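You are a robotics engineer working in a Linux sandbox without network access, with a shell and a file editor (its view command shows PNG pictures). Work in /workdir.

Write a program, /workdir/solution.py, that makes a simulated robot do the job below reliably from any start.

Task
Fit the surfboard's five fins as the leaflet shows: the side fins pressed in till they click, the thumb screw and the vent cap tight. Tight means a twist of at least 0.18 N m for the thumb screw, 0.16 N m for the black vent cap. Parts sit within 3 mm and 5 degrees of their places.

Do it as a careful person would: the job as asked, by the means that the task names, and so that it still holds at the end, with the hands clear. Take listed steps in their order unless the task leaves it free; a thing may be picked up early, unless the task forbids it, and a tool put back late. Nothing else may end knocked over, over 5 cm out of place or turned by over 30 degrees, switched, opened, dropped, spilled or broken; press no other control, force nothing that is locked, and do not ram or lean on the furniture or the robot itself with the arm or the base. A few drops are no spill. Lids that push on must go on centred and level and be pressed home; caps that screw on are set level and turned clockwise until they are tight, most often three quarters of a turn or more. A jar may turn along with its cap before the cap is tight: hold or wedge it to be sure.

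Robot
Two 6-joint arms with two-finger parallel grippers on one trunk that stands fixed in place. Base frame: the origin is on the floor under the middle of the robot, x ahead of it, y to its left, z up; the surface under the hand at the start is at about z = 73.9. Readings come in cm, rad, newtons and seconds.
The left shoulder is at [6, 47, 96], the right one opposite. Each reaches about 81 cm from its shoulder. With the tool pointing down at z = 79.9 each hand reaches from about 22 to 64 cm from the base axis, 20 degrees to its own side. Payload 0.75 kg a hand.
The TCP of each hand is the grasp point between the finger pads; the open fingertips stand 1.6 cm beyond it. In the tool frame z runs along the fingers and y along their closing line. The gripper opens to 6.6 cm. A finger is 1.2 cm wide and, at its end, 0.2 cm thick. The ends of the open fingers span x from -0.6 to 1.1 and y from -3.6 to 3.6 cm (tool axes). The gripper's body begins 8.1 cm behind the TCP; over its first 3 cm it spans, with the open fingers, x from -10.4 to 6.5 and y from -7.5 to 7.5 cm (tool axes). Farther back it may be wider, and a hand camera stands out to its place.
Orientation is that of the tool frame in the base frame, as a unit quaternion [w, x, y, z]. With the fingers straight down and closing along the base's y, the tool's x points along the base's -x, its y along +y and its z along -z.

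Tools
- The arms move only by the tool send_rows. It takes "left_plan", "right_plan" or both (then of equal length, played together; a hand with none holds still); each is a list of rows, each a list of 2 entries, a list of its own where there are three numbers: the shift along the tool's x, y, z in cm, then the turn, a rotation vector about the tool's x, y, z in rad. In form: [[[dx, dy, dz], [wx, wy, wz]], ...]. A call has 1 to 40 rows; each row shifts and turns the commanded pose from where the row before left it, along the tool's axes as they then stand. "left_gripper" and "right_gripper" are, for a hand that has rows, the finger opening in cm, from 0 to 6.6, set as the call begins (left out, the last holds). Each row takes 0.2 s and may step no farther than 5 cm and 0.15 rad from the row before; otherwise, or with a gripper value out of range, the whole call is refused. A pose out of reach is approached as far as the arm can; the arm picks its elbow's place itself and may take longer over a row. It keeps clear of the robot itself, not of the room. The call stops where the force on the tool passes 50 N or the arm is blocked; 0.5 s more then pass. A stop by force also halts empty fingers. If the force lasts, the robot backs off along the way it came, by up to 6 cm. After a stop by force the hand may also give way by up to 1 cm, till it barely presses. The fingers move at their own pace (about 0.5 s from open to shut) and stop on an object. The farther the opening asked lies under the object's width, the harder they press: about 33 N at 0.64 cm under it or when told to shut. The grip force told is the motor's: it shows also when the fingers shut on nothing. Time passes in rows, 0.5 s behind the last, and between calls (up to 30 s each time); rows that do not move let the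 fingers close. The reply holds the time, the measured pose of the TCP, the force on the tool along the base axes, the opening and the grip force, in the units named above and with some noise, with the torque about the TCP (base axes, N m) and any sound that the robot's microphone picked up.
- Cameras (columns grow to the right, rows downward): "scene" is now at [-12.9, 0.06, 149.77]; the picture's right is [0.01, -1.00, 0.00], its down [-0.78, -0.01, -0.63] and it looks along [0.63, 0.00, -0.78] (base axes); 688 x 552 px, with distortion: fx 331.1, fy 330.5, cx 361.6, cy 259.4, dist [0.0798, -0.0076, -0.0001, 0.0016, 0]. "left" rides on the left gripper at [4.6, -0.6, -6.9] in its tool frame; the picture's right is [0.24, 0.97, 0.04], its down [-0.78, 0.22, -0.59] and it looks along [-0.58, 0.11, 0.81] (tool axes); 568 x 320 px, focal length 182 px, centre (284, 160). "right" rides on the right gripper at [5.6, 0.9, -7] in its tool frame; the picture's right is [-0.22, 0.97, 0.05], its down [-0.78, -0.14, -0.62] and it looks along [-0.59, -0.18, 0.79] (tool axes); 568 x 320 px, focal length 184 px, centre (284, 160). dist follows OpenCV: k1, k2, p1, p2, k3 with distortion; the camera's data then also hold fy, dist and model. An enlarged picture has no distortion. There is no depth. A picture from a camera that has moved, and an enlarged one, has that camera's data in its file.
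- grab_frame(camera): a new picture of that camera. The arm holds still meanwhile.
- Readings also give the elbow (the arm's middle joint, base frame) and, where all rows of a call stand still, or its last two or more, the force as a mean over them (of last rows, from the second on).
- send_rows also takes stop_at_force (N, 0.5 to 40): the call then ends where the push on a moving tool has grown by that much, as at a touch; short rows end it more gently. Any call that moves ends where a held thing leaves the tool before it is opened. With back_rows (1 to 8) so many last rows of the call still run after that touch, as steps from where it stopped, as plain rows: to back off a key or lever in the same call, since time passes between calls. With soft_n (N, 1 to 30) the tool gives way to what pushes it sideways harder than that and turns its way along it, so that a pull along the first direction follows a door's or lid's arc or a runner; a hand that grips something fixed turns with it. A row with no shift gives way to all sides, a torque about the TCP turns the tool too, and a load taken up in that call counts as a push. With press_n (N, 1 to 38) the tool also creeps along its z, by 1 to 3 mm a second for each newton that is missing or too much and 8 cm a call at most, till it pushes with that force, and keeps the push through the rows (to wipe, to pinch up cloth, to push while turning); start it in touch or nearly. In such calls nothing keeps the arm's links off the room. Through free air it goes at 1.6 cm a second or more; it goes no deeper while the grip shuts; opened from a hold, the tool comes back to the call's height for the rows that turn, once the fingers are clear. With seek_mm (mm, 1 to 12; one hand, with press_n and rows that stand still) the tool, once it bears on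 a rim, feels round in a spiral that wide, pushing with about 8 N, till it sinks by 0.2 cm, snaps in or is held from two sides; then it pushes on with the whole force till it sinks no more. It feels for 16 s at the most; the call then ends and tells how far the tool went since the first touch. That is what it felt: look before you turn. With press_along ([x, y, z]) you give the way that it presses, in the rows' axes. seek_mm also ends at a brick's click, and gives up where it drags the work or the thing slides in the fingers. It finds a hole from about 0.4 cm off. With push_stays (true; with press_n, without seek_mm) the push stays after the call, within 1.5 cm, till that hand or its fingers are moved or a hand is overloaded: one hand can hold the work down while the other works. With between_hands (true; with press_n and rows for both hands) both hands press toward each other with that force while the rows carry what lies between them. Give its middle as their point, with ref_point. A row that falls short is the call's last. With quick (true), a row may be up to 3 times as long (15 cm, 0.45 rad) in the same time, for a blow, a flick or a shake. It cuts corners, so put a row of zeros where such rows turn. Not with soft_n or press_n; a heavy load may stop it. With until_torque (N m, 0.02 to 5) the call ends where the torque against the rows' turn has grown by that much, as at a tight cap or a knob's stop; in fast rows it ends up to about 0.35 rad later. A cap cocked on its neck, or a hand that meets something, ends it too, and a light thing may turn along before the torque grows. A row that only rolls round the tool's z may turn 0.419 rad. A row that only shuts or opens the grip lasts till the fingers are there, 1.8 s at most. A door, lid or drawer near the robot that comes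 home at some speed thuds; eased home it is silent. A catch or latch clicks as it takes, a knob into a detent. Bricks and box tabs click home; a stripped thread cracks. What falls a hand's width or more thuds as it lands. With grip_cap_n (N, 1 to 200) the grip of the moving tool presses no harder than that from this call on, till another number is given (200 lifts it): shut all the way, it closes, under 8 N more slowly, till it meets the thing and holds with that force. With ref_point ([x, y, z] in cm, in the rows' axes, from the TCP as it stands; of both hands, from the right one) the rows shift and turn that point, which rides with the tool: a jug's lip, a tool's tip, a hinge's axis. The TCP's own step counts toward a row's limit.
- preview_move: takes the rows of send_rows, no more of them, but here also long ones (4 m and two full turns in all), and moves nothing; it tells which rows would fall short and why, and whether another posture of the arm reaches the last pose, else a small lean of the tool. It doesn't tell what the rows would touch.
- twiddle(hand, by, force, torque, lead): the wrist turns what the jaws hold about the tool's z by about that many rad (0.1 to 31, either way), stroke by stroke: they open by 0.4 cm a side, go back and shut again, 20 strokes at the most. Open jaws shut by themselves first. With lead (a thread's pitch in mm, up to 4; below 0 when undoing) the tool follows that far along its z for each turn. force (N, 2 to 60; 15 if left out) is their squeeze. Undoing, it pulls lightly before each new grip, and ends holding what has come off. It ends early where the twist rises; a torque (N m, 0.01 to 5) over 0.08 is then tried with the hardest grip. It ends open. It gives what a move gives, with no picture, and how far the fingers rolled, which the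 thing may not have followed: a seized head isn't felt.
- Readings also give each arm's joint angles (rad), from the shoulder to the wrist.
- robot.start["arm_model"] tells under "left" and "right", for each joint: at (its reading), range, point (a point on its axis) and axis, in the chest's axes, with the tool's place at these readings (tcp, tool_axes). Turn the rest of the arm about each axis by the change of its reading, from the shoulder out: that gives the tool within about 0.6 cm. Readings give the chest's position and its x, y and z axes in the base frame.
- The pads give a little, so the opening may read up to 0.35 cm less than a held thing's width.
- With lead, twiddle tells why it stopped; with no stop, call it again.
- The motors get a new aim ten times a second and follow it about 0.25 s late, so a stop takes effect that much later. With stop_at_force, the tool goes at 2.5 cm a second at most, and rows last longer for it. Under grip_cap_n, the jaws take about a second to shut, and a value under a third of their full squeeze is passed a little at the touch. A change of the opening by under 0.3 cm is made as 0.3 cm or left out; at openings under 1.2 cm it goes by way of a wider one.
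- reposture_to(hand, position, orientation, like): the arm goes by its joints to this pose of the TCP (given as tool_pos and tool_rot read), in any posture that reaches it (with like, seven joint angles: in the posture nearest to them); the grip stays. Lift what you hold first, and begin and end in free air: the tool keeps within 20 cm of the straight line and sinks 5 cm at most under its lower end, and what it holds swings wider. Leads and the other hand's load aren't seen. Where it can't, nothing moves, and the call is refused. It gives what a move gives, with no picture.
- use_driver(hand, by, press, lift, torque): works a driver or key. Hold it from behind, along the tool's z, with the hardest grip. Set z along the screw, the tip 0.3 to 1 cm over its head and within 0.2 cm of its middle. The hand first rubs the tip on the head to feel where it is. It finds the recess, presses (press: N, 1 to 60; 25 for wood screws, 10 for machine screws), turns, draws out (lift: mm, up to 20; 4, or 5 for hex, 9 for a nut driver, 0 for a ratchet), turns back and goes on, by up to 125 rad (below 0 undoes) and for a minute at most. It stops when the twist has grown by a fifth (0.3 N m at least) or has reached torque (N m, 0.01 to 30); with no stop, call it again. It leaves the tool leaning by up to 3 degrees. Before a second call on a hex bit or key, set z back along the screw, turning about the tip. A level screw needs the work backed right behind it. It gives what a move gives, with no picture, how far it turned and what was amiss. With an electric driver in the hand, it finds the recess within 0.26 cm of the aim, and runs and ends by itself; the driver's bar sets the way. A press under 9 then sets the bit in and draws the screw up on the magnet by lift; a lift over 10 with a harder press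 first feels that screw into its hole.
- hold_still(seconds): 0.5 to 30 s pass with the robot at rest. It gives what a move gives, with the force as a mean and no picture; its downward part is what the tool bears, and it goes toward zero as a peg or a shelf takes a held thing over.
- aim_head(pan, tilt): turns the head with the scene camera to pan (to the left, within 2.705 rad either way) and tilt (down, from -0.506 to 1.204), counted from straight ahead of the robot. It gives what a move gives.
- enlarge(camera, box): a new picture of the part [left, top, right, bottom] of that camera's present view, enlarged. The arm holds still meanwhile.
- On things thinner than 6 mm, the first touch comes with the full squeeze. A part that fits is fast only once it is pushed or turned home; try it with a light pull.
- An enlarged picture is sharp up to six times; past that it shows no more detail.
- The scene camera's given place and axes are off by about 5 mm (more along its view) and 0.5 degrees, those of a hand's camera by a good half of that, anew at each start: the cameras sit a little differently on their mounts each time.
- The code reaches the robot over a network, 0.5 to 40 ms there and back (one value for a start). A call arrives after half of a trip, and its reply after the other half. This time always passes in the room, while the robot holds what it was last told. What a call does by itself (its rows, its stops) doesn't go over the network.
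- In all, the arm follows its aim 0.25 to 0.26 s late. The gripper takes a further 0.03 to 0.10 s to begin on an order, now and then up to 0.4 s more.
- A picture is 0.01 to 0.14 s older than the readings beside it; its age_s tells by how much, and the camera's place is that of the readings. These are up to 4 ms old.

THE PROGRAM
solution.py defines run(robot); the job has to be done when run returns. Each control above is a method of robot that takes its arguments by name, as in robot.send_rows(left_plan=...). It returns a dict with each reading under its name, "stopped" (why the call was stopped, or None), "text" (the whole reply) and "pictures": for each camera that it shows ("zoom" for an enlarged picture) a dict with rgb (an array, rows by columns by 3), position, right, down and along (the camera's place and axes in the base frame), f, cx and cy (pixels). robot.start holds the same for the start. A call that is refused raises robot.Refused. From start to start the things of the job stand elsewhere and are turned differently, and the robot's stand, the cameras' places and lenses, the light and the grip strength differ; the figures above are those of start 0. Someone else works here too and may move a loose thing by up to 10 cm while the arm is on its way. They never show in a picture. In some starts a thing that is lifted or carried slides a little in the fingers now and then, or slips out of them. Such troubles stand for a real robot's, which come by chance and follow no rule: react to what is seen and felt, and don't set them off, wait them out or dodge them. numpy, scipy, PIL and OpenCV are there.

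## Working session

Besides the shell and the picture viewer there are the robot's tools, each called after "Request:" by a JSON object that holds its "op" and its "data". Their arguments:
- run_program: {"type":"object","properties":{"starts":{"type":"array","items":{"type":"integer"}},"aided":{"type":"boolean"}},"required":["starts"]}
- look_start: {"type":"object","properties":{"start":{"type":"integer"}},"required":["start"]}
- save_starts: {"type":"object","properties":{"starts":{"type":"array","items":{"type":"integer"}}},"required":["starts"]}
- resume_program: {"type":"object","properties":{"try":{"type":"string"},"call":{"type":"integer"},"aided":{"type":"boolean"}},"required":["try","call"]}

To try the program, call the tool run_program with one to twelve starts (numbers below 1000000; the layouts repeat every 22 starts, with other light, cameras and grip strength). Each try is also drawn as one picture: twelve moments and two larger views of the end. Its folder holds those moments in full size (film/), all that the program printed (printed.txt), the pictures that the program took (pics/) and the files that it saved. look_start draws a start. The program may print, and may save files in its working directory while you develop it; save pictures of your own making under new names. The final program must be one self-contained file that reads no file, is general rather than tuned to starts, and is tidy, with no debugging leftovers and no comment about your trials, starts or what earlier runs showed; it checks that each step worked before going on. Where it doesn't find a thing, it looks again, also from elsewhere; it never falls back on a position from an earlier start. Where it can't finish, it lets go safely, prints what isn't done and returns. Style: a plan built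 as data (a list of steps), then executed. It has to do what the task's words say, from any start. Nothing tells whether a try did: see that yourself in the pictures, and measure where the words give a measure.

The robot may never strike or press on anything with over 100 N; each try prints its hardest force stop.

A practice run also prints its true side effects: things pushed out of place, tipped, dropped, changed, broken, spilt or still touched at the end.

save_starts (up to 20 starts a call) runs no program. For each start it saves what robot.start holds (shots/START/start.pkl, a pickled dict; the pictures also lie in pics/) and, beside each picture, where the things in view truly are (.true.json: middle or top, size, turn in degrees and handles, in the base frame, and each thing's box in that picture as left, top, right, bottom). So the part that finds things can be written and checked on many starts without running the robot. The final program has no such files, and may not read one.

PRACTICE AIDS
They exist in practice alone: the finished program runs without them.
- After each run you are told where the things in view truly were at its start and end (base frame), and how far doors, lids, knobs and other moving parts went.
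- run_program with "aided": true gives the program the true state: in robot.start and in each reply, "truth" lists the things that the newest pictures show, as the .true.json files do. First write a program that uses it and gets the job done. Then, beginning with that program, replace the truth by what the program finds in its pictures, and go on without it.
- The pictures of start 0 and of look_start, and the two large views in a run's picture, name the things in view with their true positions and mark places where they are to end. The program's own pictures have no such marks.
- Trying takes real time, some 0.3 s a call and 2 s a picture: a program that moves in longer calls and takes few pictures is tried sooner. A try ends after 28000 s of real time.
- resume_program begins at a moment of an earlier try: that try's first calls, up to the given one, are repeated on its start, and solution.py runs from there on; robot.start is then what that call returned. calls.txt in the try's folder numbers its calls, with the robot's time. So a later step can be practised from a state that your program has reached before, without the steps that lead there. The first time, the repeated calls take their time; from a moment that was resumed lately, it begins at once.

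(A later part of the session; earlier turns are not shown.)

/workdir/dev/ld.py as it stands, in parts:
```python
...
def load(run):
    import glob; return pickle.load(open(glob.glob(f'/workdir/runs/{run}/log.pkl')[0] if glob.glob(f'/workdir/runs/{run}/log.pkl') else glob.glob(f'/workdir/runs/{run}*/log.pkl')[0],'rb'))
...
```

```bash
cd /workdir && cat src/20_arm.py
```

```text
# ---------------------------------------------------------------- the arms

def about(axis, angle):
    c, s = np.cos(angle), np.sin(angle)
    i, j = (axis + 1) % 3, (axis + 2) % 3
    axes = np.eye(3)
    axes[i, i], axes[i, j], axes[j, i], axes[j, j] = c, -s, s, c
    return axes


def gripper_lofts(opening):
    """Fingers, rail, body, camera mount and camera, each between two sections: x from, x to, y from, y to, z."""
    half = opening / 2
    finger = np.array([(-.25, .9, half - .03, half + .2, 1.7), (-2.8, 2.5, half + .5, half + 2.8, -4.6),
                       (-2.2, 2.6, half + .5, half + 2.8, -7.3)])
    other = finger[:, [0, 1, 3, 2, 4]] * (1, 1, -1, -1, 1)
    return np.array([finger[:2], other[:2], finger[1:], other[1:],
                     [(-2, 2, -7.5, 7.5, -7.3), (-2.5, 2.5, -7.5, 7.5, -10.3)],
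                     [(-4, 3, -3, 3, -8.3), (-3.3, 3.3, -3.3, 3.3, -26)],
                     [(-10.4, -9, -2.2, 2.2, -9), (-11.4, -4, -2.2, 2.2, -12.5)],
                     [(4.5, 6.5, -2, 2, -6.8), (2, 6.5, -2, 2, -9.4)]])


def corners(loft):
    return np.array([(x, y, z) for x0, x1, y0, y1, z in np.linspace(*loft, 3) for x in (x0, x1) for y in (y0, y1)])


def gripper_points(opening):
    """Points all over the gripper."""
    return np.array([(x, y, z) for loft in gripper_lofts(opening) for x0, x1, y0, y1, z in np.linspace(*loft, 4)
                     for x in np.linspace(x0, x1, 3) for y in np.linspace(y0, y1, 3)])


def clearance(hand, opening, points):
    """The distance from the gripper at that pose to the nearest point; below 0 where one is inside."""
    points, least = carry(inv(hand), points), np.inf
    for front, back in gripper_lofts(opening):
        x0, x1, y0, y1 = (np.interp(points[:, 2], (back[4], front[4]), ends) for ends in zip(back[:4], front[:4]))
        beyond = np.array([np.maximum(low - values, values - high)
                           for values, low, high in zip(points.T, (x0, y0, back[4]), (x1, y1, front[4]))])
        least = min(least, (norm(np.maximum(beyond, 0), axis=0) + np.minimum(beyond.max(0), 0)).min())
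    return least


class Arm:
    """Kinematics, calibration and motion of one arm. Poses are true ones unless called read."""

    JOINTS = [0, 1, 3, 4, 5, 6]
    PLAY = np.array([3, 13, 9, 4.5, 4, 3]) * 1e-3     # a command leads its joint by this
    END_MARGIN = np.array([.1, .075, .24, .12, .1, .12])
    STIFFNESS = np.array([230, 250, 230, 80, 100, 20])  # N m for each rad
    STILL = [[0, 0, 0], [0, 0, 0]]

    def __init__(self, link, side):
        self.link, self.side = link, side
        model = link.robot.start["arm_model"][side]
        chest = np.array(link.robot.start["chest position"])
        points = np.array(model["point"])[self.JOINTS] + chest
        upper = points[2] - points[1]
        self.shoulder, self.sign = points[1], np.sign(model["axis"][0][2])
        self.upper, self.fore = norm(upper), norm(points[4] - points[2])
        self.hand = norm(model["tcp"] + chest - points[4])
        outward = about(2, self.sign * model["at"][0]) @ X
        self.crook = np.arctan2(upper @ outward, upper[2]) - model["at"][1]
        low, high = np.array(model["range"])[self.JOINTS].T
        self.low, self.high = low + self.END_MARGIN, high - self.END_MARGIN
        self.low[1] = -.7               # farther back the upper arm meets the robot's stand
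        self.offset, self.flex = np.zeros(6), np.zeros(6)
        self.eye = inv(self.read_pose()) @ Picture(side, link.robot.start["pictures"][side]).pose
        self.local = np.zeros(6)        # what the last look near here found amiss
        self.command = self.joints()    # the commanded joint angles, which lead the read ones
        self.load = np.zeros(6)         # the part of that lead which presses on something
        self.play = self.PLAY           # as learnt so far
        self.slid = np.zeros(6)         # the way in which each joint last moved slowly

    def reading(self, name):
        return self.link.state[f"{self.side}_{name}"]

    def read_pose(self):
        w, x, y, z = self.reading("tool_rot")
        return frame(Rotation.from_quat([x, y, z, w]).as_matrix(), self.reading("tool_pos"))

    def joints(self):
        pose = self.read_pose()
        angles = np.array(self.reading("joint angles"))[self.JOINTS]
        weights = np.repeat([1 / .02, 1 / .0006], 3)
        slope = self.jacobian(angles) * weights[:, None]
        miss = gap(self.forward(angles), pose) * weights
        return angles + np.linalg.solve(slope.T @ slope + np.eye(6) / .001 ** 2, slope.T @ miss)

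    def chain(self, q):
        """The tool's pose, and a point and the direction of each joint's axis."""
        waist = about(2, self.sign * q[0])
        fore = waist @ about(1, q[1] + q[2])
        rolled = fore @ about(2, self.sign * q[3])
        hand = rolled @ about(1, q[4]) @ about(2, self.sign * q[5])
        elbow = self.shoulder + waist @ about(1, q[1] + self.crook) @ Z * self.upper
        wrist = elbow + fore[:, 2] * self.fore
        points = np.array([self.shoulder, self.shoulder, elbow, wrist, wrist, wrist])
        axes = np.array([self.sign * Z, waist[:, 1], waist[:, 1], self.sign * fore[:, 2],
                         rolled[:, 1], self.sign * hand[:, 2]])
        return frame(hand, wrist + hand[:, 2] * self.hand), points, axes

    def forward(self, q):
        return self.chain(q)[0]

    def jacobian(self, q):
        tool, points, axes = self.chain(q)
        return np.r_[np.cross(axes, tool[:3, 3] - points).T, axes.T]

    def weight_torques(self, q):
        """Rough torques (N m) that the links' weight puts on the joints."""
        tool, points, axes = self.chain(q)
        shoulder, elbow, wrist = points[1:4]
        middles = np.array([.3 * shoulder + .7 * elbow, .37 * elbow + .63 * wrist,
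                            .48 * wrist + .52 * tool[:3, 3] - tool[:3, 0]])
        borne = np.array([[1, 1, 1]] * 2 + [[0, 1, 1]] + [[0, 0, 1]] * 3) * [.8, .73, .72]
        moments = borne @ middles - borne.sum(1)[:, None] * points
        return .0981 * (moments[:, 0] * axes[:, 1] - moments[:, 1] * axes[:, 0])

    def inverse(self, pose):
        """Joint angles for a pose, elbow up; a pose beyond reach gives the stretched arm."""
        wrist = pose[:3, 3] - pose[:3, 2] * self.hand - self.shoulder
        heading = np.arctan2(wrist[1], wrist[0])
        cosine = (wrist @ wrist - self.upper ** 2 - self.fore ** 2) / (2 * self.upper * self.fore)
        bend = np.arccos(np.clip(cosine, -1, 1))
        slope = np.arctan2(norm(wrist[:2]), wrist[2]) - np.arctan2(
            self.fore * np.sin(bend), self.upper + self.fore * np.cos(bend))
        rest = (about(2, heading) @ about(1, slope + bend)).T @ pose[:3, :3]
        return np.array([self.sign * heading, slope - self.crook, bend + self.crook,
                         self.sign * np.arctan2(rest[1, 2], rest[0, 2]),
                         np.arccos(np.clip(rest[2, 2], -1, 1)),
                         self.sign * np.arctan2(rest[2, 1], -rest[2, 0])])

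    def hidden(self, q):
        """By how much the joints truly stand beyond their readings."""
        return self.offset + self.flex * self.weight_torques(q)

    def pose(self):
        q = self.joints()
        return nudged(self.forward(q + self.hidden(q)), self.local)

    def joints_for(self, pose):
        q = self.inverse(nudged(pose, -self.local))
        return q - self.hidden(q)

    def outward(self, pose):
        return unit((pose[:3, 3] - self.hand * pose[:3, 2] - self.shoulder) * [1, 1, 0])

    def leeway(self, *poses, spare=.5):
        """The least angle left to any joint's end at the poses, moved spare cm outward; below 0 is out of reach."""
        q = np.array([self.joints_for(shifted(pose, spare * self.outward(pose))) for pose in poses])
        return min((q - self.low).min(), (self.high - q).min(), q[:, 4].min() - .15)

    def reachable(self, pose, leeway=.05, spare=.5, most=25.):
        """The pose, drawn toward the shoulder as far as is needed to reach it."""
        nearer = (shifted(pose, -by * self.outward(pose)) for by in most * np.linspace(0, 1, 30) ** 2)
        return next((each for each in nearer if self.leeway(each, spare=spare) > leeway), pose)

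    def line_to(self, start, goal, count=40):
        """The joint angles along a straight line, or None if the arm cannot follow it."""
        way = gap(start, goal)
        path = np.array([self.joints_for(nudged(start, way * share)) for share in np.linspace(0, 1, count)])
        allowed = np.clip(path, self.low, self.high)
        beyond = abs(path - allowed).max(1)
        if beyond.max() < max(beyond[0], beyond[-1]) + .01 and abs(np.diff(path, axis=0)).max() < 1:
            return allowed

    def path_to(self, goal, step):
        """Joint angles row by row, easing in and out: along a straight line if the arm can follow one."""
        path = self.line_to(self.pose(), goal)
        if path is None:
            path = np.linspace(self.joints(), np.clip(self.joints_for(goal), self.low, self.high), 10)
        ways = np.array([gap(*pair) for pair in itertools.pairwise(map(self.forward, path))])
        efforts = norm(ways[:, :3], axis=1), 28 * norm(ways[:, 3:], axis=1), 14 * abs(np.diff(path, axis=0)).max(1)
        lengths = np.r_[0, np.cumsum(np.max(efforts, 0) + 1e-9)] / step
        rows = np.arange(1, np.ceil(lengths[-1] + 2 * min(1, lengths[-1] / 3)) + 1)
        pace = np.minimum(np.minimum(rows, rows[::-1]), 3)
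        return np.array([np.interp(lengths[-1] * np.cumsum(pace) / pace.sum(), lengths, q) for q in path.T]).T

    def drive(self, commands, grip=None, **options):
        """Send rows that take the commanded joint angles through commands; tell whether all ran."""
        commands = [self.command, *np.clip(commands, self.low - .01, self.high + .01)]
        rows = []
        for before, after in itertools.pairwise(map(self.forward, commands)):
            way = gap(before, after)
            count = int(max(norm(way[:3]) / 4.8, norm(way[3:]) / .145)) + 1
            for k in range(count):
                axes = nudged(before, way * k / count)[:3, :3]
                rows.append((way.reshape(2, 3) @ axes / count).tolist())
        if grip is not None:
            options[f"{self.side}_gripper"] = float(grip)
        for k in range(0, len(rows), 40):
            reply = self.link.act("send_rows", **{f"{self.side}_plan": rows[k:k + 40]}, **options)
            stopped = reply["stopped"] or ""
            if stopped or "out of reach" in reply["text"]:
                self.command, self.load = self.joints(), np.zeros(6)
                if "left the tool" in stopped:
                    raise Trouble(f"something has slipped out of the {self.side} hand")
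                if stopped and "torque" not in stopped:
                    raise Trouble(f"the {self.side} arm has met something")
                return False
        self.command = commands[-1]
        return True

    def follow(self, path, grip=None, load=None):
        """Take the read joint angles through path, leading each joint by what its friction needs.

        load is a further lead that makes the tool press. In free air a joint that has moved
        slowly is taken to lead by just its play, and one that has turned back tells that play."""
        first, free = self.joints(), load is None and not self.load.any()
        lead = self.command - first if free else np.clip(self.command - first - self.load, -self.play, self.play)
        path = [*path, *[path[-1]] * (0 if free else 3 - len(path))]
        loads = np.linspace(self.load, np.zeros(6) if load is None else load, 4)
        commands, ways = [], np.zeros(6)
        for k, (before, q) in enumerate(itertools.pairwise([first, *path])):
            way = np.sign(q - before) * (abs(q - before) * len(path) > .0008)
            lead = np.where(way, way * np.clip(way * lead, self.play, 1.5 * self.play), lead)
            ways = np.where(way, way, ways)
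            commands.append(q + lead + loads[min(k + 1, 3)])
        self.load = loads[-1]
        done = self.drive(commands, grip)
        last = self.joints()
        moved, lead = last - first, self.command - last
        slid = ways * (done & free & (ways * moved > .001) & (abs(moved).max() < .04 * len(path)))
        learnt = self.play + .15 * (slid * self.slid < 0) * (slid * lead - self.play)
        self.play = np.clip(learnt, self.PLAY / 3, self.PLAY * 3)
        self.slid = np.where(abs(moved) > .001, slid, self.slid)
        lead = np.where(slid, (lead + slid * self.play) / 2, lead)
        self.command = last + (np.clip(lead, -self.play, self.play) if free and abs(moved).max() > .1 else lead)
        return done

    def move(self, goal, step=3., grip=None, within=None):
        """Move through free air; with within (cm), correct till the tool is that close."""
        goal = self.reachable(goal, 0, 0, 1.5)
        done = self.follow(self.path_to(goal, step), grip)
        for _ in range(5 if within else 0):
            miss = gap(self.pose(), goal)
            if not done or max(norm(miss[:3]), 6 * norm(miss[3:])) < within:
                break
            done = self.move(goal, .5)
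        return done

    def travel(self, goal, over, grip=None, step=3.):
        """Go to goal by way of that height."""
        for pose in (self.pose(), goal):
            if pose[2, 3] < over - 1:
                self.move(self.reachable(shifted(pose, Z * (over - pose[2, 3])), 0), step)
        self.local = np.zeros(6)
        return self.move(goal, min(step, 2.), grip)

    def bear(self, goals, force, point):
        """Move through the poses while bearing down with that force at the point."""
        q = self.joints()
        q += self.hidden(q)
        wrench = np.r_[-Z, np.cross(point - self.forward(q)[:3, 3], -Z)] * force / 100
        path = np.clip([self.joints_for(goal) for goal in goals], self.low, self.high)
        return self.follow(path, load=self.jacobian(q).T @ wrench / self.STIFFNESS)

    def roll_to(self, angle, pivot, step=.14, rest=0, **options):
        """Turn the last joint to the angle, round a point given in the tool frame, then rest for some rows."""
        start, middle = self.command, carry(self.forward(self.command), pivot)
        rolled = np.linspace(start, np.r_[start[:5], angle], int(abs(angle - start[5]) / step) + 2)[1:]
        commands = [self.inverse(shifted(pose, middle - carry(pose, pivot))) for pose in map(self.forward, rolled)]
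        return self.drive(commands + commands[-1:] * rest, **options)

    def relax(self, force=0):
        """Stop pressing, all but that force downward."""
        q, self.load = self.joints(), np.zeros(6)
        self.drive(np.linspace(self.command, q - force / 100 * self.jacobian(q)[2] / self.STIFFNESS, 4)[1:])

    def grip(self, width):
        """Set the opening and tell what it comes to."""
        self.link.act("send_rows", **{f"{self.side}_plan": [self.STILL] * 4,
                                      f"{self.side}_gripper": float(width)})
        return self.reading("width")


class Link:
    """The robot, its newest readings and the number of clicks it has heard."""

    def __init__(self, robot):
        self.robot, self.state, self.clicks = robot, dict(robot.start), 0

    def call(self, control, **arguments):
        try:
            reply = getattr(self.robot, control)(**arguments)
        except self.robot.Refused as refusal:
            raise Trouble(f"{control} was refused: {refusal}") from refusal
        self.clicks += "snap" in reply["text"] or "click" in reply["text"]
        return reply

    def act(self, control, **arguments):
        reply = self.call(control, **arguments)
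        self.state.update(reply)
        return reply

    def picture(self, camera, box=None):
        if box is None:
            return Picture(camera, self.call("grab_frame", camera=camera)["pictures"][camera])
        return Picture(camera, self.call("enlarge", camera=camera, box=box)["pictures"]["zoom"])
```

```bash
cd /workdir/dev && cat ld.py | head -40; cat > q16.py <<'EOF'
from ld import *
import re,sys
d='/workdir/runs/'+sys.argv[1]
t=open(d+'/out.txt').read()
L=pickle.load(open(d+'/log.pkl','rb'))
s=t.split('tighten the thumb')[1].split('STEP')[0]
for k in re.findall(r'take #(\d+)',s):
    k=int(k)
    r=L['log'][k-1][2]
    print(k,'t %.0f'%r['clock'],'w %.2f ff %.1f'%(r['left_width'],r['left_finger_force']),'tz before',[round(L['log'][j][2].get('left_ft_torque',[0,0,9])[2],2) for j in range(k-9,k)], 'Fz', [round(L['log'][j][2].get('left_contact_force',[0,0,9])[2]) for j in range(k,k+25,4)])
EOF
python q16.py 052_start2 | cut -c1-170
```

```text
from lib import *
import pickle
np.set_printoptions(precision=3,suppress=True,linewidth=220)
def load(run):
    import glob; return pickle.load(open(glob.glob(f'/workdir/runs/{run}/log.pkl')[0] if glob.glob(f'/workdir/runs/{run}/log.pkl') else glob.glob(f'/workdir/runs/{run}*/log.pkl')[0],'rb'))
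def pic(L,n,pose=None):
    name,kw,r=L['log'][n-1]
    d=dict(list(r['pictures'].values())[0]); d['rgb']=cv2.imdecode(d['rgb'],1)
    p=Picture(kw['camera'],d); p.n=n
    if pose is not None: p.pose=pose
    return p
def g6(v): return str(np.asarray(v[:3]).round(2)) + str(np.degrees(v[3:]).round(1))
def p6(M): return str(M[:3, 3].round(2)) + str(Rotation.from_matrix(M[:3, :3]).as_euler('ZYX', True).round(1))
def save(name,ims,cols=2,sc=1):
    ims=[np.nan_to_num(i).clip(0,255).astype(np.uint8) for i in ims]
    H=max(i.shape[0] for i in ims);W=max(i.shape[1] for i in ims)
    ims=[cv2.copyMakeBorder(i,0,H-i.shape[0],0,W-i.shape[1],0) for i in ims]
    while len(ims)%cols: ims.append(ims[0]*0)
    im=np.vstack([np.hstack(ims[i:i+cols]) for i in range(0,len(ims),cols)])[...,::-1]
    if sc!=1: im=cv2.resize(im,None,fx=sc,fy=sc,interpolation=cv2.INTER_AREA)
    cv2.imwrite('/workdir/pics/'+name,im)
def draw(p,bodies,reach=None,sc=1):
    im=cv2.resize(p.rgb,None,fx=sc,fy=sc,interpolation=cv2.INTER_CUBIC).clip(0,255).astype(np.uint8)
    for b in bodies:
        pts,n=b.shape.outline(carry(inv(b.pose),p.pose[:3,3])); W=carry(b.pose,pts)
        ok=np.ones(len(W),bool)
        if reach: ok=find_edges(p,W,n@b.pose[:3,:3].T,reach,b.shape.fitting)[0]
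        for u,o in zip(np.clip(p.project(W),-99,9999),ok): cv2.circle(im,tuple((((u+.5)*sc-.5)*16).astype(int)),14,(0,255,0) if o else (0,0,255),-1,cv2.LINE_AA,4)
    return im
def ckload(run,which=0):
    import glob,io,zlib,base64,lib
    class U(pickle.Unpickler):
        def persistent_load(s,k): return None if k in('NONE','SPY') else getattr(lib,k)
    f=sorted(glob.glob(f'/workdir/runs/{run}/ck_*'),key=lambda x:int(x.split('ck_')[1].split('_')[0]))[which]
    return U(io.BytesIO(zlib.decompress(base64.b64decode(open(f,'rb').read())))).load()[1]
285 t 365 w 2.17 ff 33.5 tz before [-0.04, 9, 9, -0.01, -0.03, -0.03, 0.0, 0.0, -0.02] Fz [-1, -2, 1, 0, -1, -3, 7]
307 t 403 w 2.17 ff 33.4 tz before [-0.02, -0.03, 0.04, -0.04, -0.05, -0.05, -0.01, -0.03, -0.01] Fz [6, -4, 0, -2, -1, 5, 9]
325 t 440 w 2.16 ff 32.8 tz before [0.01, -0.02, -0.01, -0.04, -0.01, -0.01, 0.02, -0.01, 0.01] Fz [3, -1, -1, 2, 0, 9, -2]
338 t 472 w 2.19 ff 32.9 tz before [0.03, -0.03, 9, 9, 0.01, 0.0, 0.0, 0.01, 0.03] Fz [1, -4, 0, 2, -2, 3, 9]
356 t 508 w 2.17 ff 32.9 tz before [0.0, -0.02, 0.01, 0.02, -0.02, 0.05, 0.01, -0.02, 0.0] Fz [0, -2, 0, 1, 3, -1, -1]
372 t 542 w 2.17 ff 33.2 tz before [9, 0.04, -0.06, 0.04, 0.01, 0.01, 0.01, -0.02, -0.01] Fz [3, -1, -1, 0, 1, -2, 0]
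388 t 577 w 2.18 ff 33.2 tz before [9, 0.0, 0.02, -0.03, 0.0, -0.02, -0.03, -0.04, -0.02] Fz [1, -2, 0, 0, 0, 4, 2]
406 t 613 w 2.16 ff 32.9 tz before [-0.02, -0.01, 0.03, 0.0, 0.01, 0.0, -0.03, -0.04, 0.02] Fz [0, 3, 0, 0, -1, -2, -1]
462 t 715 w 2.21 ff 32.9 tz before [0.01, 0.01, -0.02, 0.01, -0.02, 0.03, -0.03, -0.02, 0.01] Fz [-3, -1, 0, -1, 0, -2, -1]
534 t 841 w 2.20 ff 32.9 tz before [9, 0.02, -0.01, 0.04, -0.04, -0.04, 0.02, -0.01, -0.02] Fz [-3, 0, -5, 1, -1, -2, -2]
604 t 967 w 2.20 ff 33.0 tz before [0.04, -0.01, 0.04, 9, 9, -0.01, -0.03, -0.02, 0.02] Fz [0, 0, 0, -3, -1, 1, -1]
650 t 1047 w 2.19 ff 32.9 tz before [0.01, -0.04, 0.03, 0.05, 0.0, 0.02, 0.02, 0.0, 0.01] Fz [-3, 2, 2, -2, -4, 0, 1]
706 t 1144 w 2.20 ff 32.8 tz before [0.02, 0.04, -0.02, -0.01, 0.0, -0.02, -0.01, 0.0, 0.04] Fz [0, 1, 2, 0, 1, 1, 1]
771 t 1255 w 2.20 ff 33.1 tz before [-0.02, 0.0, -0.02, -0.03, -0.03, -0.03, -0.03, -0.02, -0.04] Fz [-2, 0, 1, -2, -1, 0, 0]
839 t 1373 w 2.20 ff 32.8 tz before [-0.02, 0.0, 0.03, 0.01, 0.02, 0.03, -0.04, -0.03, 0.0] Fz [-4, -2, 1, 2, -1, 0, 0]
895 t 1467 w 2.19 ff 33.4 tz before [0.02, 0.03, -0.01, -0.05, 0.02, -0.01, 0.05, -0.01, 0.02] Fz [0, 0, 2, 0, 0, 3, -1]
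935 t 1543 w 2.19 ff 33.1 tz before [0.08, 0.0, -0.01, -0.01, 9, 9, -0.01, 0.0, 0.03] Fz [0, 0, 3, -5, -1, 0, 2]
995 t 1652 w 2.19 ff 32.8 tz before [0.02, 0.02, 0.01, 9, 9, -0.01, -0.04, -0.01, -0.02] Fz [-1, -1, -1, 2, 0, -1, 0]
1041 t 1738 w 2.20 ff 33.5 tz before [0.07, 0.03, -0.01, 0.03, 9, 9, 0.01, 0.0, 0.03] Fz [-3, -2, 0, -2, 1, -1, 0]
1098 t 1840 w 2.20 ff 32.4 tz before [0.0, 9, 9, 0.01, -0.02, -0.01, 0.03, 0.08, 0.03] Fz [-2, 0, 0, 3, 0, 0, 0]
1139 t 1911 w 2.19 ff 32.8 tz before [0.03, 0.01, 0.01, -0.01, 0.02, 0.0, 0.04, -0.01, 0.04] Fz [1, -1, 2, 1, 0, -1, 3]
1215 t 2041 w 2.19 ff 33.1 tz before [-0.01, 0.0, 0.03, 0.02, 0.01, 0.0, -0.02, -0.01, -0.02] Fz [1, -1, 4, 2, -1, 0, 1]
1263 t 2129 w 2.20 ff 32.4 tz before [0.01, -0.03, -0.06, 9, 9, -0.01, -0.03, -0.03, 0.01] Fz [-2, -1, 0, 1, 0, 0, 1]
1316 t 2224 w 2.19 ff 32.7 tz before [0.02, 9, 9, -0.01, -0.04, 0.02, 0.05, 0.01, 0.02] Fz [-5, -2, 0, 3, 0, 0, -1]
1369 t 2318 w 2.20 ff 32.8 tz before [0.01, -0.01, -0.04, -0.04, -0.05, -0.03, 0.03, -0.02, 0.01] Fz [-5, -1, -1, -2, 1, -2, 0]
1428 t 2411 w 2.20 ff 33.4 tz before [-0.01, -0.04, 0.03, -0.01, 0.0, -0.05, 0.05, 0.0, 0.05] Fz [-1, -1, 2, 2, 0, 0, 2]
1474 t 2482 w 2.19 ff 32.9 tz before [9, -0.01, 0.0, 0.0, 0.0, -0.04, 0.03, -0.01, -0.02] Fz [0, 0, 0, 2, 0, 4, 4]
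1544 t 2597 w 2.20 ff 32.9 tz before [-0.01, 0.02, 0.02, 9, 9, 0.0, -0.02, -0.03, 0.04] Fz [-3, -1, -1, 3, 0, 0, -1]
1598 t 2684 w 2.19 ff 32.9 tz before [0.01, 9, 9, 0.0, 0.02, 0.03, 0.02, 0.0, 0.02] Fz [0, 1, -1, 0, 0, 2, 3]
1668 t 2797 w 2.20 ff 32.9 tz before [9, -0.03, 0.0, 0.03, 0.02, 0.03, 0.01, 0.04, 0.02] Fz [3, 4, 0, 2, 1, 0, 0]
1717 t 2875 w 2.20 ff 32.7 tz before [-0.01, 9, 9, 0.02, -0.01, -0.08, 0.01, 0.02, 0.06] Fz [3, 0, 2, 3, 1, 0, 3]
1762 t 2944 w 2.20 ff 33.0 tz before [9, 9, -0.01, -0.01, 0.0, 0.0, 0.0, 0.0, 0.02] Fz [1, -1, 3, -2, -3, 0, 0]
1806 t 3011 w 2.19 ff 32.7 tz before [9, 0.03, 0.02, -0.01, 0.0, -0.03, -0.01, -0.01, 0.02] Fz [2, 1, 1, 2, -2, 1, 2]
1870 t 3114 w 2.20 ff 32.9 tz before [9, 9, 0.01, 0.01, 0.0, 0.01, -0.03, 0.01, 0.03] Fz [1, 0, 1, 2, 0, 0, 0]
1911 t 3176 w 2.21 ff 33.1 tz before [9, 0.01, 0.01, -0.04, -0.01, 0.0, -0.03, 0.02, 0.02] Fz [-4, -1, -1, 2, 2, 0, -1]
1985 t 3296 w 2.20 ff 33.5 tz before [9, -0.03, 0.01, -0.02, -0.02, 0.03, 0.0, -0.03, 0.0] Fz [2, 1, -1, 2, 3, -3, -3]
2054 t 3411 w 2.20 ff 32.3 tz before [0.19, 0.0, 0.04, 0.06, 9, 9, 0.05, -0.03, 0.02] Fz [0, 1, -1, 0, 2, -1, 9]
```

```bash
cd /workdir/dev && cat > q17.py <<'EOF'
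from ld import *
import re,sys
d='/workdir/runs/'+sys.argv[1]
L=pickle.load(open(d+'/log.pkl','rb'))
for k,(n,kw,r) in enumerate(L['log']):
    t=r.get('text','')
    m=re.findall(r'[^\n]*(?:sound|crack|heard|microphone)[^\n]*',t)
    if m: print(k+1,m)
first=True
for k,(n,kw,r) in enumerate(L['log']):
    if 380<k<2090 and r.get('truth') and kw.get('camera')=='scene':
        tr=r['truth']
        for th in (tr if isinstance(tr,list) else sum(tr.values(),[])):
            if 'screw' in str(th.get('name')) and 'holder' not in str(th.get('name')):
                print(k+1, th if first else {a:b for a,b in th.items() if a not in('name','size','box','size_cm')}); first=False
EOF
python q17.py 052_start2 | cut -c1-260 | head -60
```

```text
395 {'name': 'thumb screw', 'centre': [49.2, 28.3, 83.4], 'size': [2.4, 2.4, 3.0], 'yaw': -164.0, 'tilt': 0, 'foot_top_z': [81.9, 84.9]}
450 {'centre': [49.2, 28.3, 83.3], 'yaw': -122.0, 'tilt': 0, 'foot_top_z': [81.8, 84.8]}
525 {'centre': [49.2, 28.3, 83.3], 'yaw': -155.0, 'tilt': 0, 'foot_top_z': [81.8, 84.8]}
599 {'centre': [49.2, 28.3, 83.3], 'yaw': -161.0, 'tilt': 0, 'foot_top_z': [81.8, 84.8]}
640 {'centre': [49.2, 28.3, 83.3], 'yaw': -163.0, 'tilt': 0, 'foot_top_z': [81.8, 84.8]}
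695 {'centre': [49.2, 28.3, 83.3], 'yaw': -165.0, 'tilt': 0, 'foot_top_z': [81.8, 84.8]}
760 {'centre': [49.2, 28.3, 83.3], 'yaw': -166.0, 'tilt': 0, 'foot_top_z': [81.8, 84.8]}
829 {'centre': [49.2, 28.3, 83.3], 'yaw': -168.0, 'tilt': 0, 'foot_top_z': [81.8, 84.8]}
882 {'centre': [49.2, 28.3, 83.3], 'yaw': -170.0, 'tilt': 0, 'foot_top_z': [81.8, 84.8]}
931 {'centre': [49.2, 28.3, 83.3], 'yaw': -170.0, 'tilt': 0, 'foot_top_z': [81.8, 84.8]}
990 {'centre': [49.2, 28.3, 83.3], 'yaw': -170.0, 'tilt': 0, 'foot_top_z': [81.8, 84.8]}
1037 {'centre': [49.2, 28.3, 83.3], 'yaw': -170.0, 'tilt': 0, 'foot_top_z': [81.8, 84.8]}
1091 {'centre': [49.2, 28.3, 83.3], 'yaw': -170.0, 'tilt': 0, 'foot_top_z': [81.8, 84.8]}
1128 {'centre': [49.2, 28.3, 83.3], 'yaw': -171.0, 'tilt': 0, 'foot_top_z': [81.8, 84.8]}
1204 {'centre': [49.2, 28.3, 83.3], 'yaw': -171.0, 'tilt': 0, 'foot_top_z': [81.8, 84.8]}
1258 {'centre': [49.2, 28.3, 83.3], 'yaw': -171.0, 'tilt': 0, 'foot_top_z': [81.8, 84.8]}
1309 {'centre': [49.2, 28.3, 83.3], 'yaw': -171.0, 'tilt': 0, 'foot_top_z': [81.8, 84.8]}
1357 {'centre': [49.2, 28.3, 83.3], 'yaw': -171.0, 'tilt': 0, 'foot_top_z': [81.8, 84.8]}
1418 {'centre': [49.2, 28.3, 83.3], 'yaw': -171.0, 'tilt': 0, 'foot_top_z': [81.8, 84.8]}
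1465 {'centre': [49.2, 28.3, 83.3], 'yaw': -171.0, 'tilt': 0, 'foot_top_z': [81.8, 84.8]}
1539 {'centre': [49.2, 28.3, 83.3], 'yaw': -171.0, 'tilt': 0, 'foot_top_z': [81.8, 84.8]}
1591 {'centre': [49.2, 28.3, 83.3], 'yaw': -171.0, 'tilt': 0, 'foot_top_z': [81.8, 84.8]}
1659 {'centre': [49.2, 28.3, 83.3], 'yaw': -171.0, 'tilt': 0, 'foot_top_z': [81.8, 84.8]}
1710 {'centre': [49.2, 28.3, 83.3], 'yaw': -171.0, 'tilt': 0, 'foot_top_z': [81.8, 84.8]}
1754 {'centre': [49.2, 28.3, 83.3], 'yaw': -171.0, 'tilt': 0, 'foot_top_z': [81.8, 84.8]}
1797 {'centre': [49.2, 28.3, 83.3], 'yaw': -171.0, 'tilt': 0, 'foot_top_z': [81.8, 84.8]}
1862 {'centre': [49.2, 28.3, 83.3], 'yaw': -171.0, 'tilt': 0, 'foot_top_z': [81.8, 84.8]}
1902 {'centre': [49.2, 28.3, 83.3], 'yaw': -171.0, 'tilt': 0, 'foot_top_z': [81.8, 84.8]}
1976 {'centre': [49.2, 28.3, 83.3], 'yaw': -172.0, 'tilt': 0, 'foot_top_z': [81.8, 84.8]}
2050 {'centre': [49.2, 28.3, 83.3], 'yaw': -172.0, 'tilt': 0, 'foot_top_z': [81.8, 84.8]}
2079 {'centre': [49.2, 28.3, 83.3], 'yaw': -172.0, 'tilt': 0, 'foot_top_z': [81.8, 84.8]}
2080 {'centre': [49.2, 28.3, 83.3], 'yaw': -172.0, 'tilt': 0, 'foot_top_z': [81.8, 84.8]}
2081 {'centre': [49.2, 28.3, 83.3], 'yaw': -172.0, 'tilt': 0, 'foot_top_z': [81.8, 84.8]}
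2082 {'centre': [49.2, 28.3, 83.3], 'yaw': -172.0, 'tilt': 0, 'foot_top_z': [81.8, 84.8]}
2083 {'centre': [49.2, 28.3, 83.3], 'yaw': -172.0, 'tilt': 0, 'foot_top_z': [81.8, 84.8]}
2086 {'centre': [49.2, 28.3, 83.3], 'yaw': -172.0, 'tilt': 0, 'foot_top_z': [81.8, 84.8]}
```

```bash
cd /workdir/dev && ls -d ../runs/*_start2 | tr '\n' ' '; cat > q18.py <<'EOF'
import glob,re,sys,numpy as np
for d in sorted(sum((glob.glob('/workdir/runs/%s_start*'%a) for a in sys.argv[1:]),[])):
    try: t=open(d+'/out.txt').read()
    except: continue
    o=d.split('/')[-1].replace('start','')
    for name,title in (('S','tighten the thumb'),('V','tighten the vent')):
        if 'STEP' not in t or title not in t: continue
        s=t.split(title)[1].split('STEP')[0]
        fs=[[int(x) for x in l.split(' h ')[1].split()[1:]] for l in s.split('\n') if l.startswith('stroke') and ' h ' in l]
        o+=' | %s '%name+' '.join('%d:%d'%(len(f),np.mean(f[len(f)//3:])) for f in fs if f)
    print(o[:200])
EOF
python q18.py 03[5-9] 04[0-9] 052
```

```text
../runs/005_start2 ../runs/017_start2 ../runs/018_start2 ../runs/019_start2 ../runs/020_start2 ../runs/035_start2 ../runs/048_start2 ../runs/050_start2 ../runs/052_start2 035_0
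035_1
035_10
035_2
035_3
035_4
035_6
035_7
035_8
035_9
036_32 | S 60:20 60:24 53:26 27:25 | V 53:36
036_35 | S 60:17 60:29 34:34 | V 50:44
036_37 | S 35:17 60:27 42:31 8:32
036_38 | S 60:15 60:22 57:21 51:22 44:22 37:21 40:24 25:24 | V 60:31 24:33
036_60 | S 60:19 60:34 | V 50:42
036_61 | S 60:20 60:33 6:37 | V 51:39
036_62 | S 60:26 51:37 | V 50:42
036_63 | S 60:20 56:35 | V 50:40
036_64 | S 60:18 60:30 23:36 | V 50:44
036_65 | S 26:15 60:26 41:35 | V 8:18 42:42
036_66 | S 60:20 60:32 14:37 | V 50:39
036_67 | S 60:18 60:27 29:36 | V 53:37
037_68 | S 59:18 60:33 12:36 | V 50:39
037_69 | S 28:13 4:-37 60:28 46:34 | V 50:42
037_70 | S 60:19 41:27 34:24 49:28 | V 50:36
037_71 | S 60:17 60:22 60:23 38:22 37:22 15:27 | V 60:33 3:28
037_72 | S 60:24 49:36 | V 50:44
037_73 | S 60:21 59:35 | V 50:44
037_74 | S 47:21 58:35 | V 53:39
037_75 | S 60:20 60:35 | V 50:44
037_76 | S 60:22 57:29 17:36 | V 50:40
037_77 | S 60:19 60:31 25:30 | V 50:45
037_78 | S 60:16 60:22 60:23 60:22 35:25 | V 60:34 3:28
037_79 | S 60:17 60:30 25:37 | V 50:41
038_0
038_11
038_14
038_16
038_17
038_3
039_72 | S 60:24 49:36 | V 50:45
039_80 | S 60:20 60:31 19:35 | V 
039_81 | S 33:15 60:26 39:36 | V 50:40
039_82 | S 60:20 60:34 | V 50:39
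039_83
039_84 | S 60:20 60:32 14:32 | V 50:40
039_85 | S 60:23 60:34 3:36 | V 50:39
039_86 | S 60:17 60:23 58:21 60:20 55:20 60:23 47:21 | V 50:33
039_87 | S 60:19 60:26 60:23 37:22 | V 60:33 9:28
039_88 | S 
039_89 | S 60:14 30:13 8:6 15:6 12:7 9:7 14:6 11:8 15:8 12:7 12:7 12:7 13:5 13:7 13:6 13:7 12:6 13:5 12:8 12:7 12:9 11:7 10:7 12:7 11:6 10:7 12:7 14:6 11:7 11:8 10:6 11:7 8:6 13:9 14:7 13:6 12:7 13:7 
039_90 | S 44:16 60:20 60:22 60:21 42:25 40:21 24:24 | V 60:30 40:31 12:37
040_89
041_89
042_72 | S 60:25 53:35 | V 38:44
042_80 | S 60:19 53:31 28:37 | V 48:42
042_81 | S 34:16 60:27 33:37 | V 49:42
042_83 | S 60:16 60:21 39:21 45:20 24:22 52:21 23:21 3:26 | V 60:33 1:18
042_88 | S 60:18 60:31 22:37 | V 43:45
042_89 | S 60:14 60:18 42:20 45:20 33:20 26:21 42:21 31:22 | V 60:29 46:29 9:32
042_91 | S 30:17 60:31 36:35 | V 12:41 26:45
042_92 | S 60:23 46:36 | V 49:40
042_93 | S 60:18 60:34 9:39 | V 42:40
042_94 | S 60:24 46:36 | V 51:38
042_95 | S 60:22 56:36 | V 52:39
042_96 | S 39:22 60:34 5:39 | V 49:40
043_100 | S 60:17 60:22 46:23 60:23 44:22 15:22 | V 60:33 6:41
043_101 | S 60:18 60:33 15:36 | V 39:44
043_102 | S 60:20 60:35 2:35 | V 37:44
043_103 | S 31:16 60:27 39:36 | V 48:43
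043_104 | S 60:14 60:22 48:21 45:19 46:20 53:23 | V 60:30 26:31
043_105 | S 60:21 60:34 6:37 | V 56:38
043_106 | S 60:27 34:35 | V 50:41
043_107 | S 60:19 60:24 60:29 13:36 | V 38:42
043_108 | S 60:19 60:32 19:36 | V 45:45
043_97 | S 60:18 50:22 51:24 58:21 31:20 37:20 | V 57:32
043_98 | S 60:25 40:36 | V 43:44
043_99 | S 60:20 58:36 | V 47:43
044_109 | S 22:14 60:23 60:25 42:25 27:25 3:28 | V 60:31 11:33
044_110 | S 60:17 60:32 33:35 | V 37:43
044_111 | S 60:14 59:20 52:22 60:20 34:19 47:17 38:17 60:17 34:15 31:18 | V 60:32 18:31
044_112 | S 25:13 60:25 50:36 | V 56:37
044_113 | S 27:15 60:29 29:36 | V 15:20 31:44
044_114 | S 60:22 60:33 15:30 | V 46:43
044_115 | S 60:16 60:32 23:35 | V 42:38
044_116 | S 60:22 60:35 | V 37:45
044_117 | S 60:21 55:36 | V 46:43
044_118 | S 40:23 54:36 | V 55:39
044_119 | S 60:18 46:26 49:29 47:29 | V 45:42
044_120 | S 60:23 46:36 | V 49:38
045_1
045_10
045_12
045_14
045_18
045_3
045_4
045_7
046_118
047_83
048_0
048_11
048_15
048_16
048_19
048_2
048_5
048_9
049_121 | S 60:17 60:33 12:38 | V 52:41
049_122 | S 60:16 60:24 60:26 56:27 | V 57:32
049_123 | S 60:19 60:32 21:37 | V 42:43
049_124 | S 60:15 60:26 38:29 35:30 | V 44:38
049_125 | S 60:18 60:33 18:36 | V 51:40
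049_126 | S 60:20 60:33 25:29 | V 52:38
049_127 | S 7:8 60:22 60:35 | V 45:41
049_128 | S 60:25 34:37 | V 39:44
049_129 | S 60:19 60:31 39:31 | V 48:40
049_130
049_131 | S 27:15 60:27 52:35 | V 12:23 33:42
049_132 | S 60:17 47:26 55:25 54:27 4:25 | V 40:43
052_1
052_10 | S 60:23 45:37 | V 53:38
052_13 | S 60:20 60:32 16:37 | V 39:42
052_15
052_16
052_17
052_18
052_2 | S 37:13 58:21 60:17 31:18 40:20 49:18 53:18 38:15 31:11 50:9 37:12 45:11 25:12 60:10 38:10 41:10 25:11 44:10 32:12 60:10 42:11 56:9 37:14 32:11 30:10 51:10 27:9 60:13 60:17 19:19 | V 44:27 43:
052_21 | S 25:13 60:26 46:36 | V 45:43
052_5 | S 60:17 60:34 10:36
052_6 | S 60:20 60:33 12:36
052_8 | S 
```

```bash
cd /workdir/dev && cat > q19.py <<'EOF'
from ld import *
import re,sys
d='/workdir/runs/'+sys.argv[1]
L=pickle.load(open(d+'/log.pkl','rb'))
for a in sys.argv[2:]:
  lo,hi,st=map(int,a.split('-'))
  for k in range(lo,hi,st):
    n,kw,r=L['log'][k-1]
    if 'left_width' in r and n=='send_rows':
        print(k,'w %.2f ff %.1f'%(r['left_width'],r['left_finger_force']),np.array(r['left_ft_torque']),np.array(r['left_contact_force']).round(),np.array(r['left_tool_pos']),r['left_joint angles'][-1])
EOF
python q19.py 052_start2 839-880-2 936-980-4| cut -c1-170
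```

```text
839 w 2.20 ff 32.8 [ 0.05 -0.12  0.  ] [-4.  2.  1.] [48.93 28.86 84.88] 2.841
841 w 2.20 ff 32.4 [0.09 0.04 0.22] [ 1. -1. -2.] [48.93 28.86 84.89] 2.824
843 w 2.20 ff 33.1 [-0.11  0.04  0.28] [-1.  0. -1.] [48.94 28.87 84.89] 2.789
845 w 2.20 ff 33.2 [0.06 0.04 0.17] [ 2. -0. -1.] [48.95 28.89 84.89] 2.752
847 w 2.21 ff 33.0 [-0.1   0.04  0.24] [ 0. -0.  2.] [48.97 28.9  84.89] 2.705
849 w 2.21 ff 33.0 [0.12 0.05 0.24] [ 1. -0.  1.] [48.98 28.89 84.9 ] 2.663
851 w 2.21 ff 32.9 [-0.1   0.01  0.26] [-0. -1.  0.] [48.99 28.9  84.9 ] 2.634
853 w 2.21 ff 33.0 [0.05 0.14 0.25] [ 1. -1.  1.] [49.01 28.9  84.9 ] 2.602
855 w 2.20 ff 32.8 [-0.06  0.06  0.15] [ 1. -1. -1.] [49.02 28.91 84.9 ] 2.548
857 w 2.20 ff 32.8 [-0.01  0.11  0.18] [ 2. -1. -1.] [49.06 28.93 84.92] 2.477
859 w 2.20 ff 32.8 [-0.01  0.07  0.11] [ 2. -1. -2.] [49.08 28.95 84.93] 2.391
861 w 2.21 ff 32.7 [-0.03  0.02  0.16] [1. 0. 2.] [49.09 29.   84.92] 2.316
863 w 2.20 ff 33.1 [0.05 0.16 0.19] [ 2. -1.  2.] [49.12 29.02 84.93] 2.238
865 w 2.20 ff 32.7 [-0.04  0.08  0.19] [ 1. -0. -0.] [49.14 29.05 84.93] 2.176
867 w 2.20 ff 34.0 [0.04 0.04 0.06] [ 2. -0.  0.] [49.18 29.04 84.98] 2.121
869 w 2.20 ff 33.1 [ 0.02 -0.03  0.1 ] [ 2. -1. -1.] [49.2  29.07 84.98] 2.061
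871 w 2.20 ff 33.4 [0.   0.16 0.1 ] [-1. -1.  2.] [49.23 29.08 85.03] 2.007
873 w 2.20 ff 33.2 [0.   0.06 0.14] [ 2. -0.  3.] [49.24 29.08 85.03] 1.963
875 w 2.20 ff 33.4 [-0.01  0.09  0.18] [ 1. -0.  3.] [49.26 29.08 85.04] 1.929
877 w 2.20 ff 33.5 [-0.08 -0.11  0.16] [-0.  1. -2.] [49.26 29.08 85.08] 1.902
879 w 3.80 ff 0.0 [-0.02 -0.09  0.01] [-1.  0. -0.] [49.18 29.   85.09] 1.871
936 w 2.19 ff 33.0 [-0.06  0.06  0.01] [ 2.  0. -0.] [49.   28.77 85.07] 2.852
940 w 2.20 ff 33.1 [-0.05 -0.05  0.08] [-0. -1.  0.] [49.05 28.79 85.11] 2.766
944 w 2.20 ff 32.9 [0.   0.11 0.07] [ 0. -1.  3.] [49.09 28.79 85.12] 2.651
948 w 2.20 ff 33.2 [-0.08  0.03  0.14] [-1.  0. -5.] [49.08 28.78 85.15] 2.562
952 w 2.20 ff 33.0 [-0.06  0.08  0.1 ] [ 3. -1. -1.] [49.11 28.79 85.15] 2.496
956 w 2.20 ff 32.8 [-0.03  0.17  0.07] [ 1. -1. -0.] [49.12 28.83 85.13] 2.395
960 w 2.20 ff 33.2 [-0.09 -0.07  0.06] [-1. -1.  2.] [49.15 28.84 85.15] 2.285
964 w 2.19 ff 33.1 [-0.03  0.12  0.15] [ 2. -1.  2.] [49.16 28.85 85.18] 2.224
968 w 2.20 ff 32.8 [-0.05  0.02  0.12] [-1. -0. -2.] [49.17 28.83 85.21] 2.155
972 w 2.20 ff 32.9 [-0.07  0.    0.03] [0. 0. 0.] [49.2  28.85 85.22] 2.051
976 w 2.20 ff 33.2 [0.   0.03 0.11] [-0.  1.  1.] [49.23 28.9  85.28] 1.96
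```

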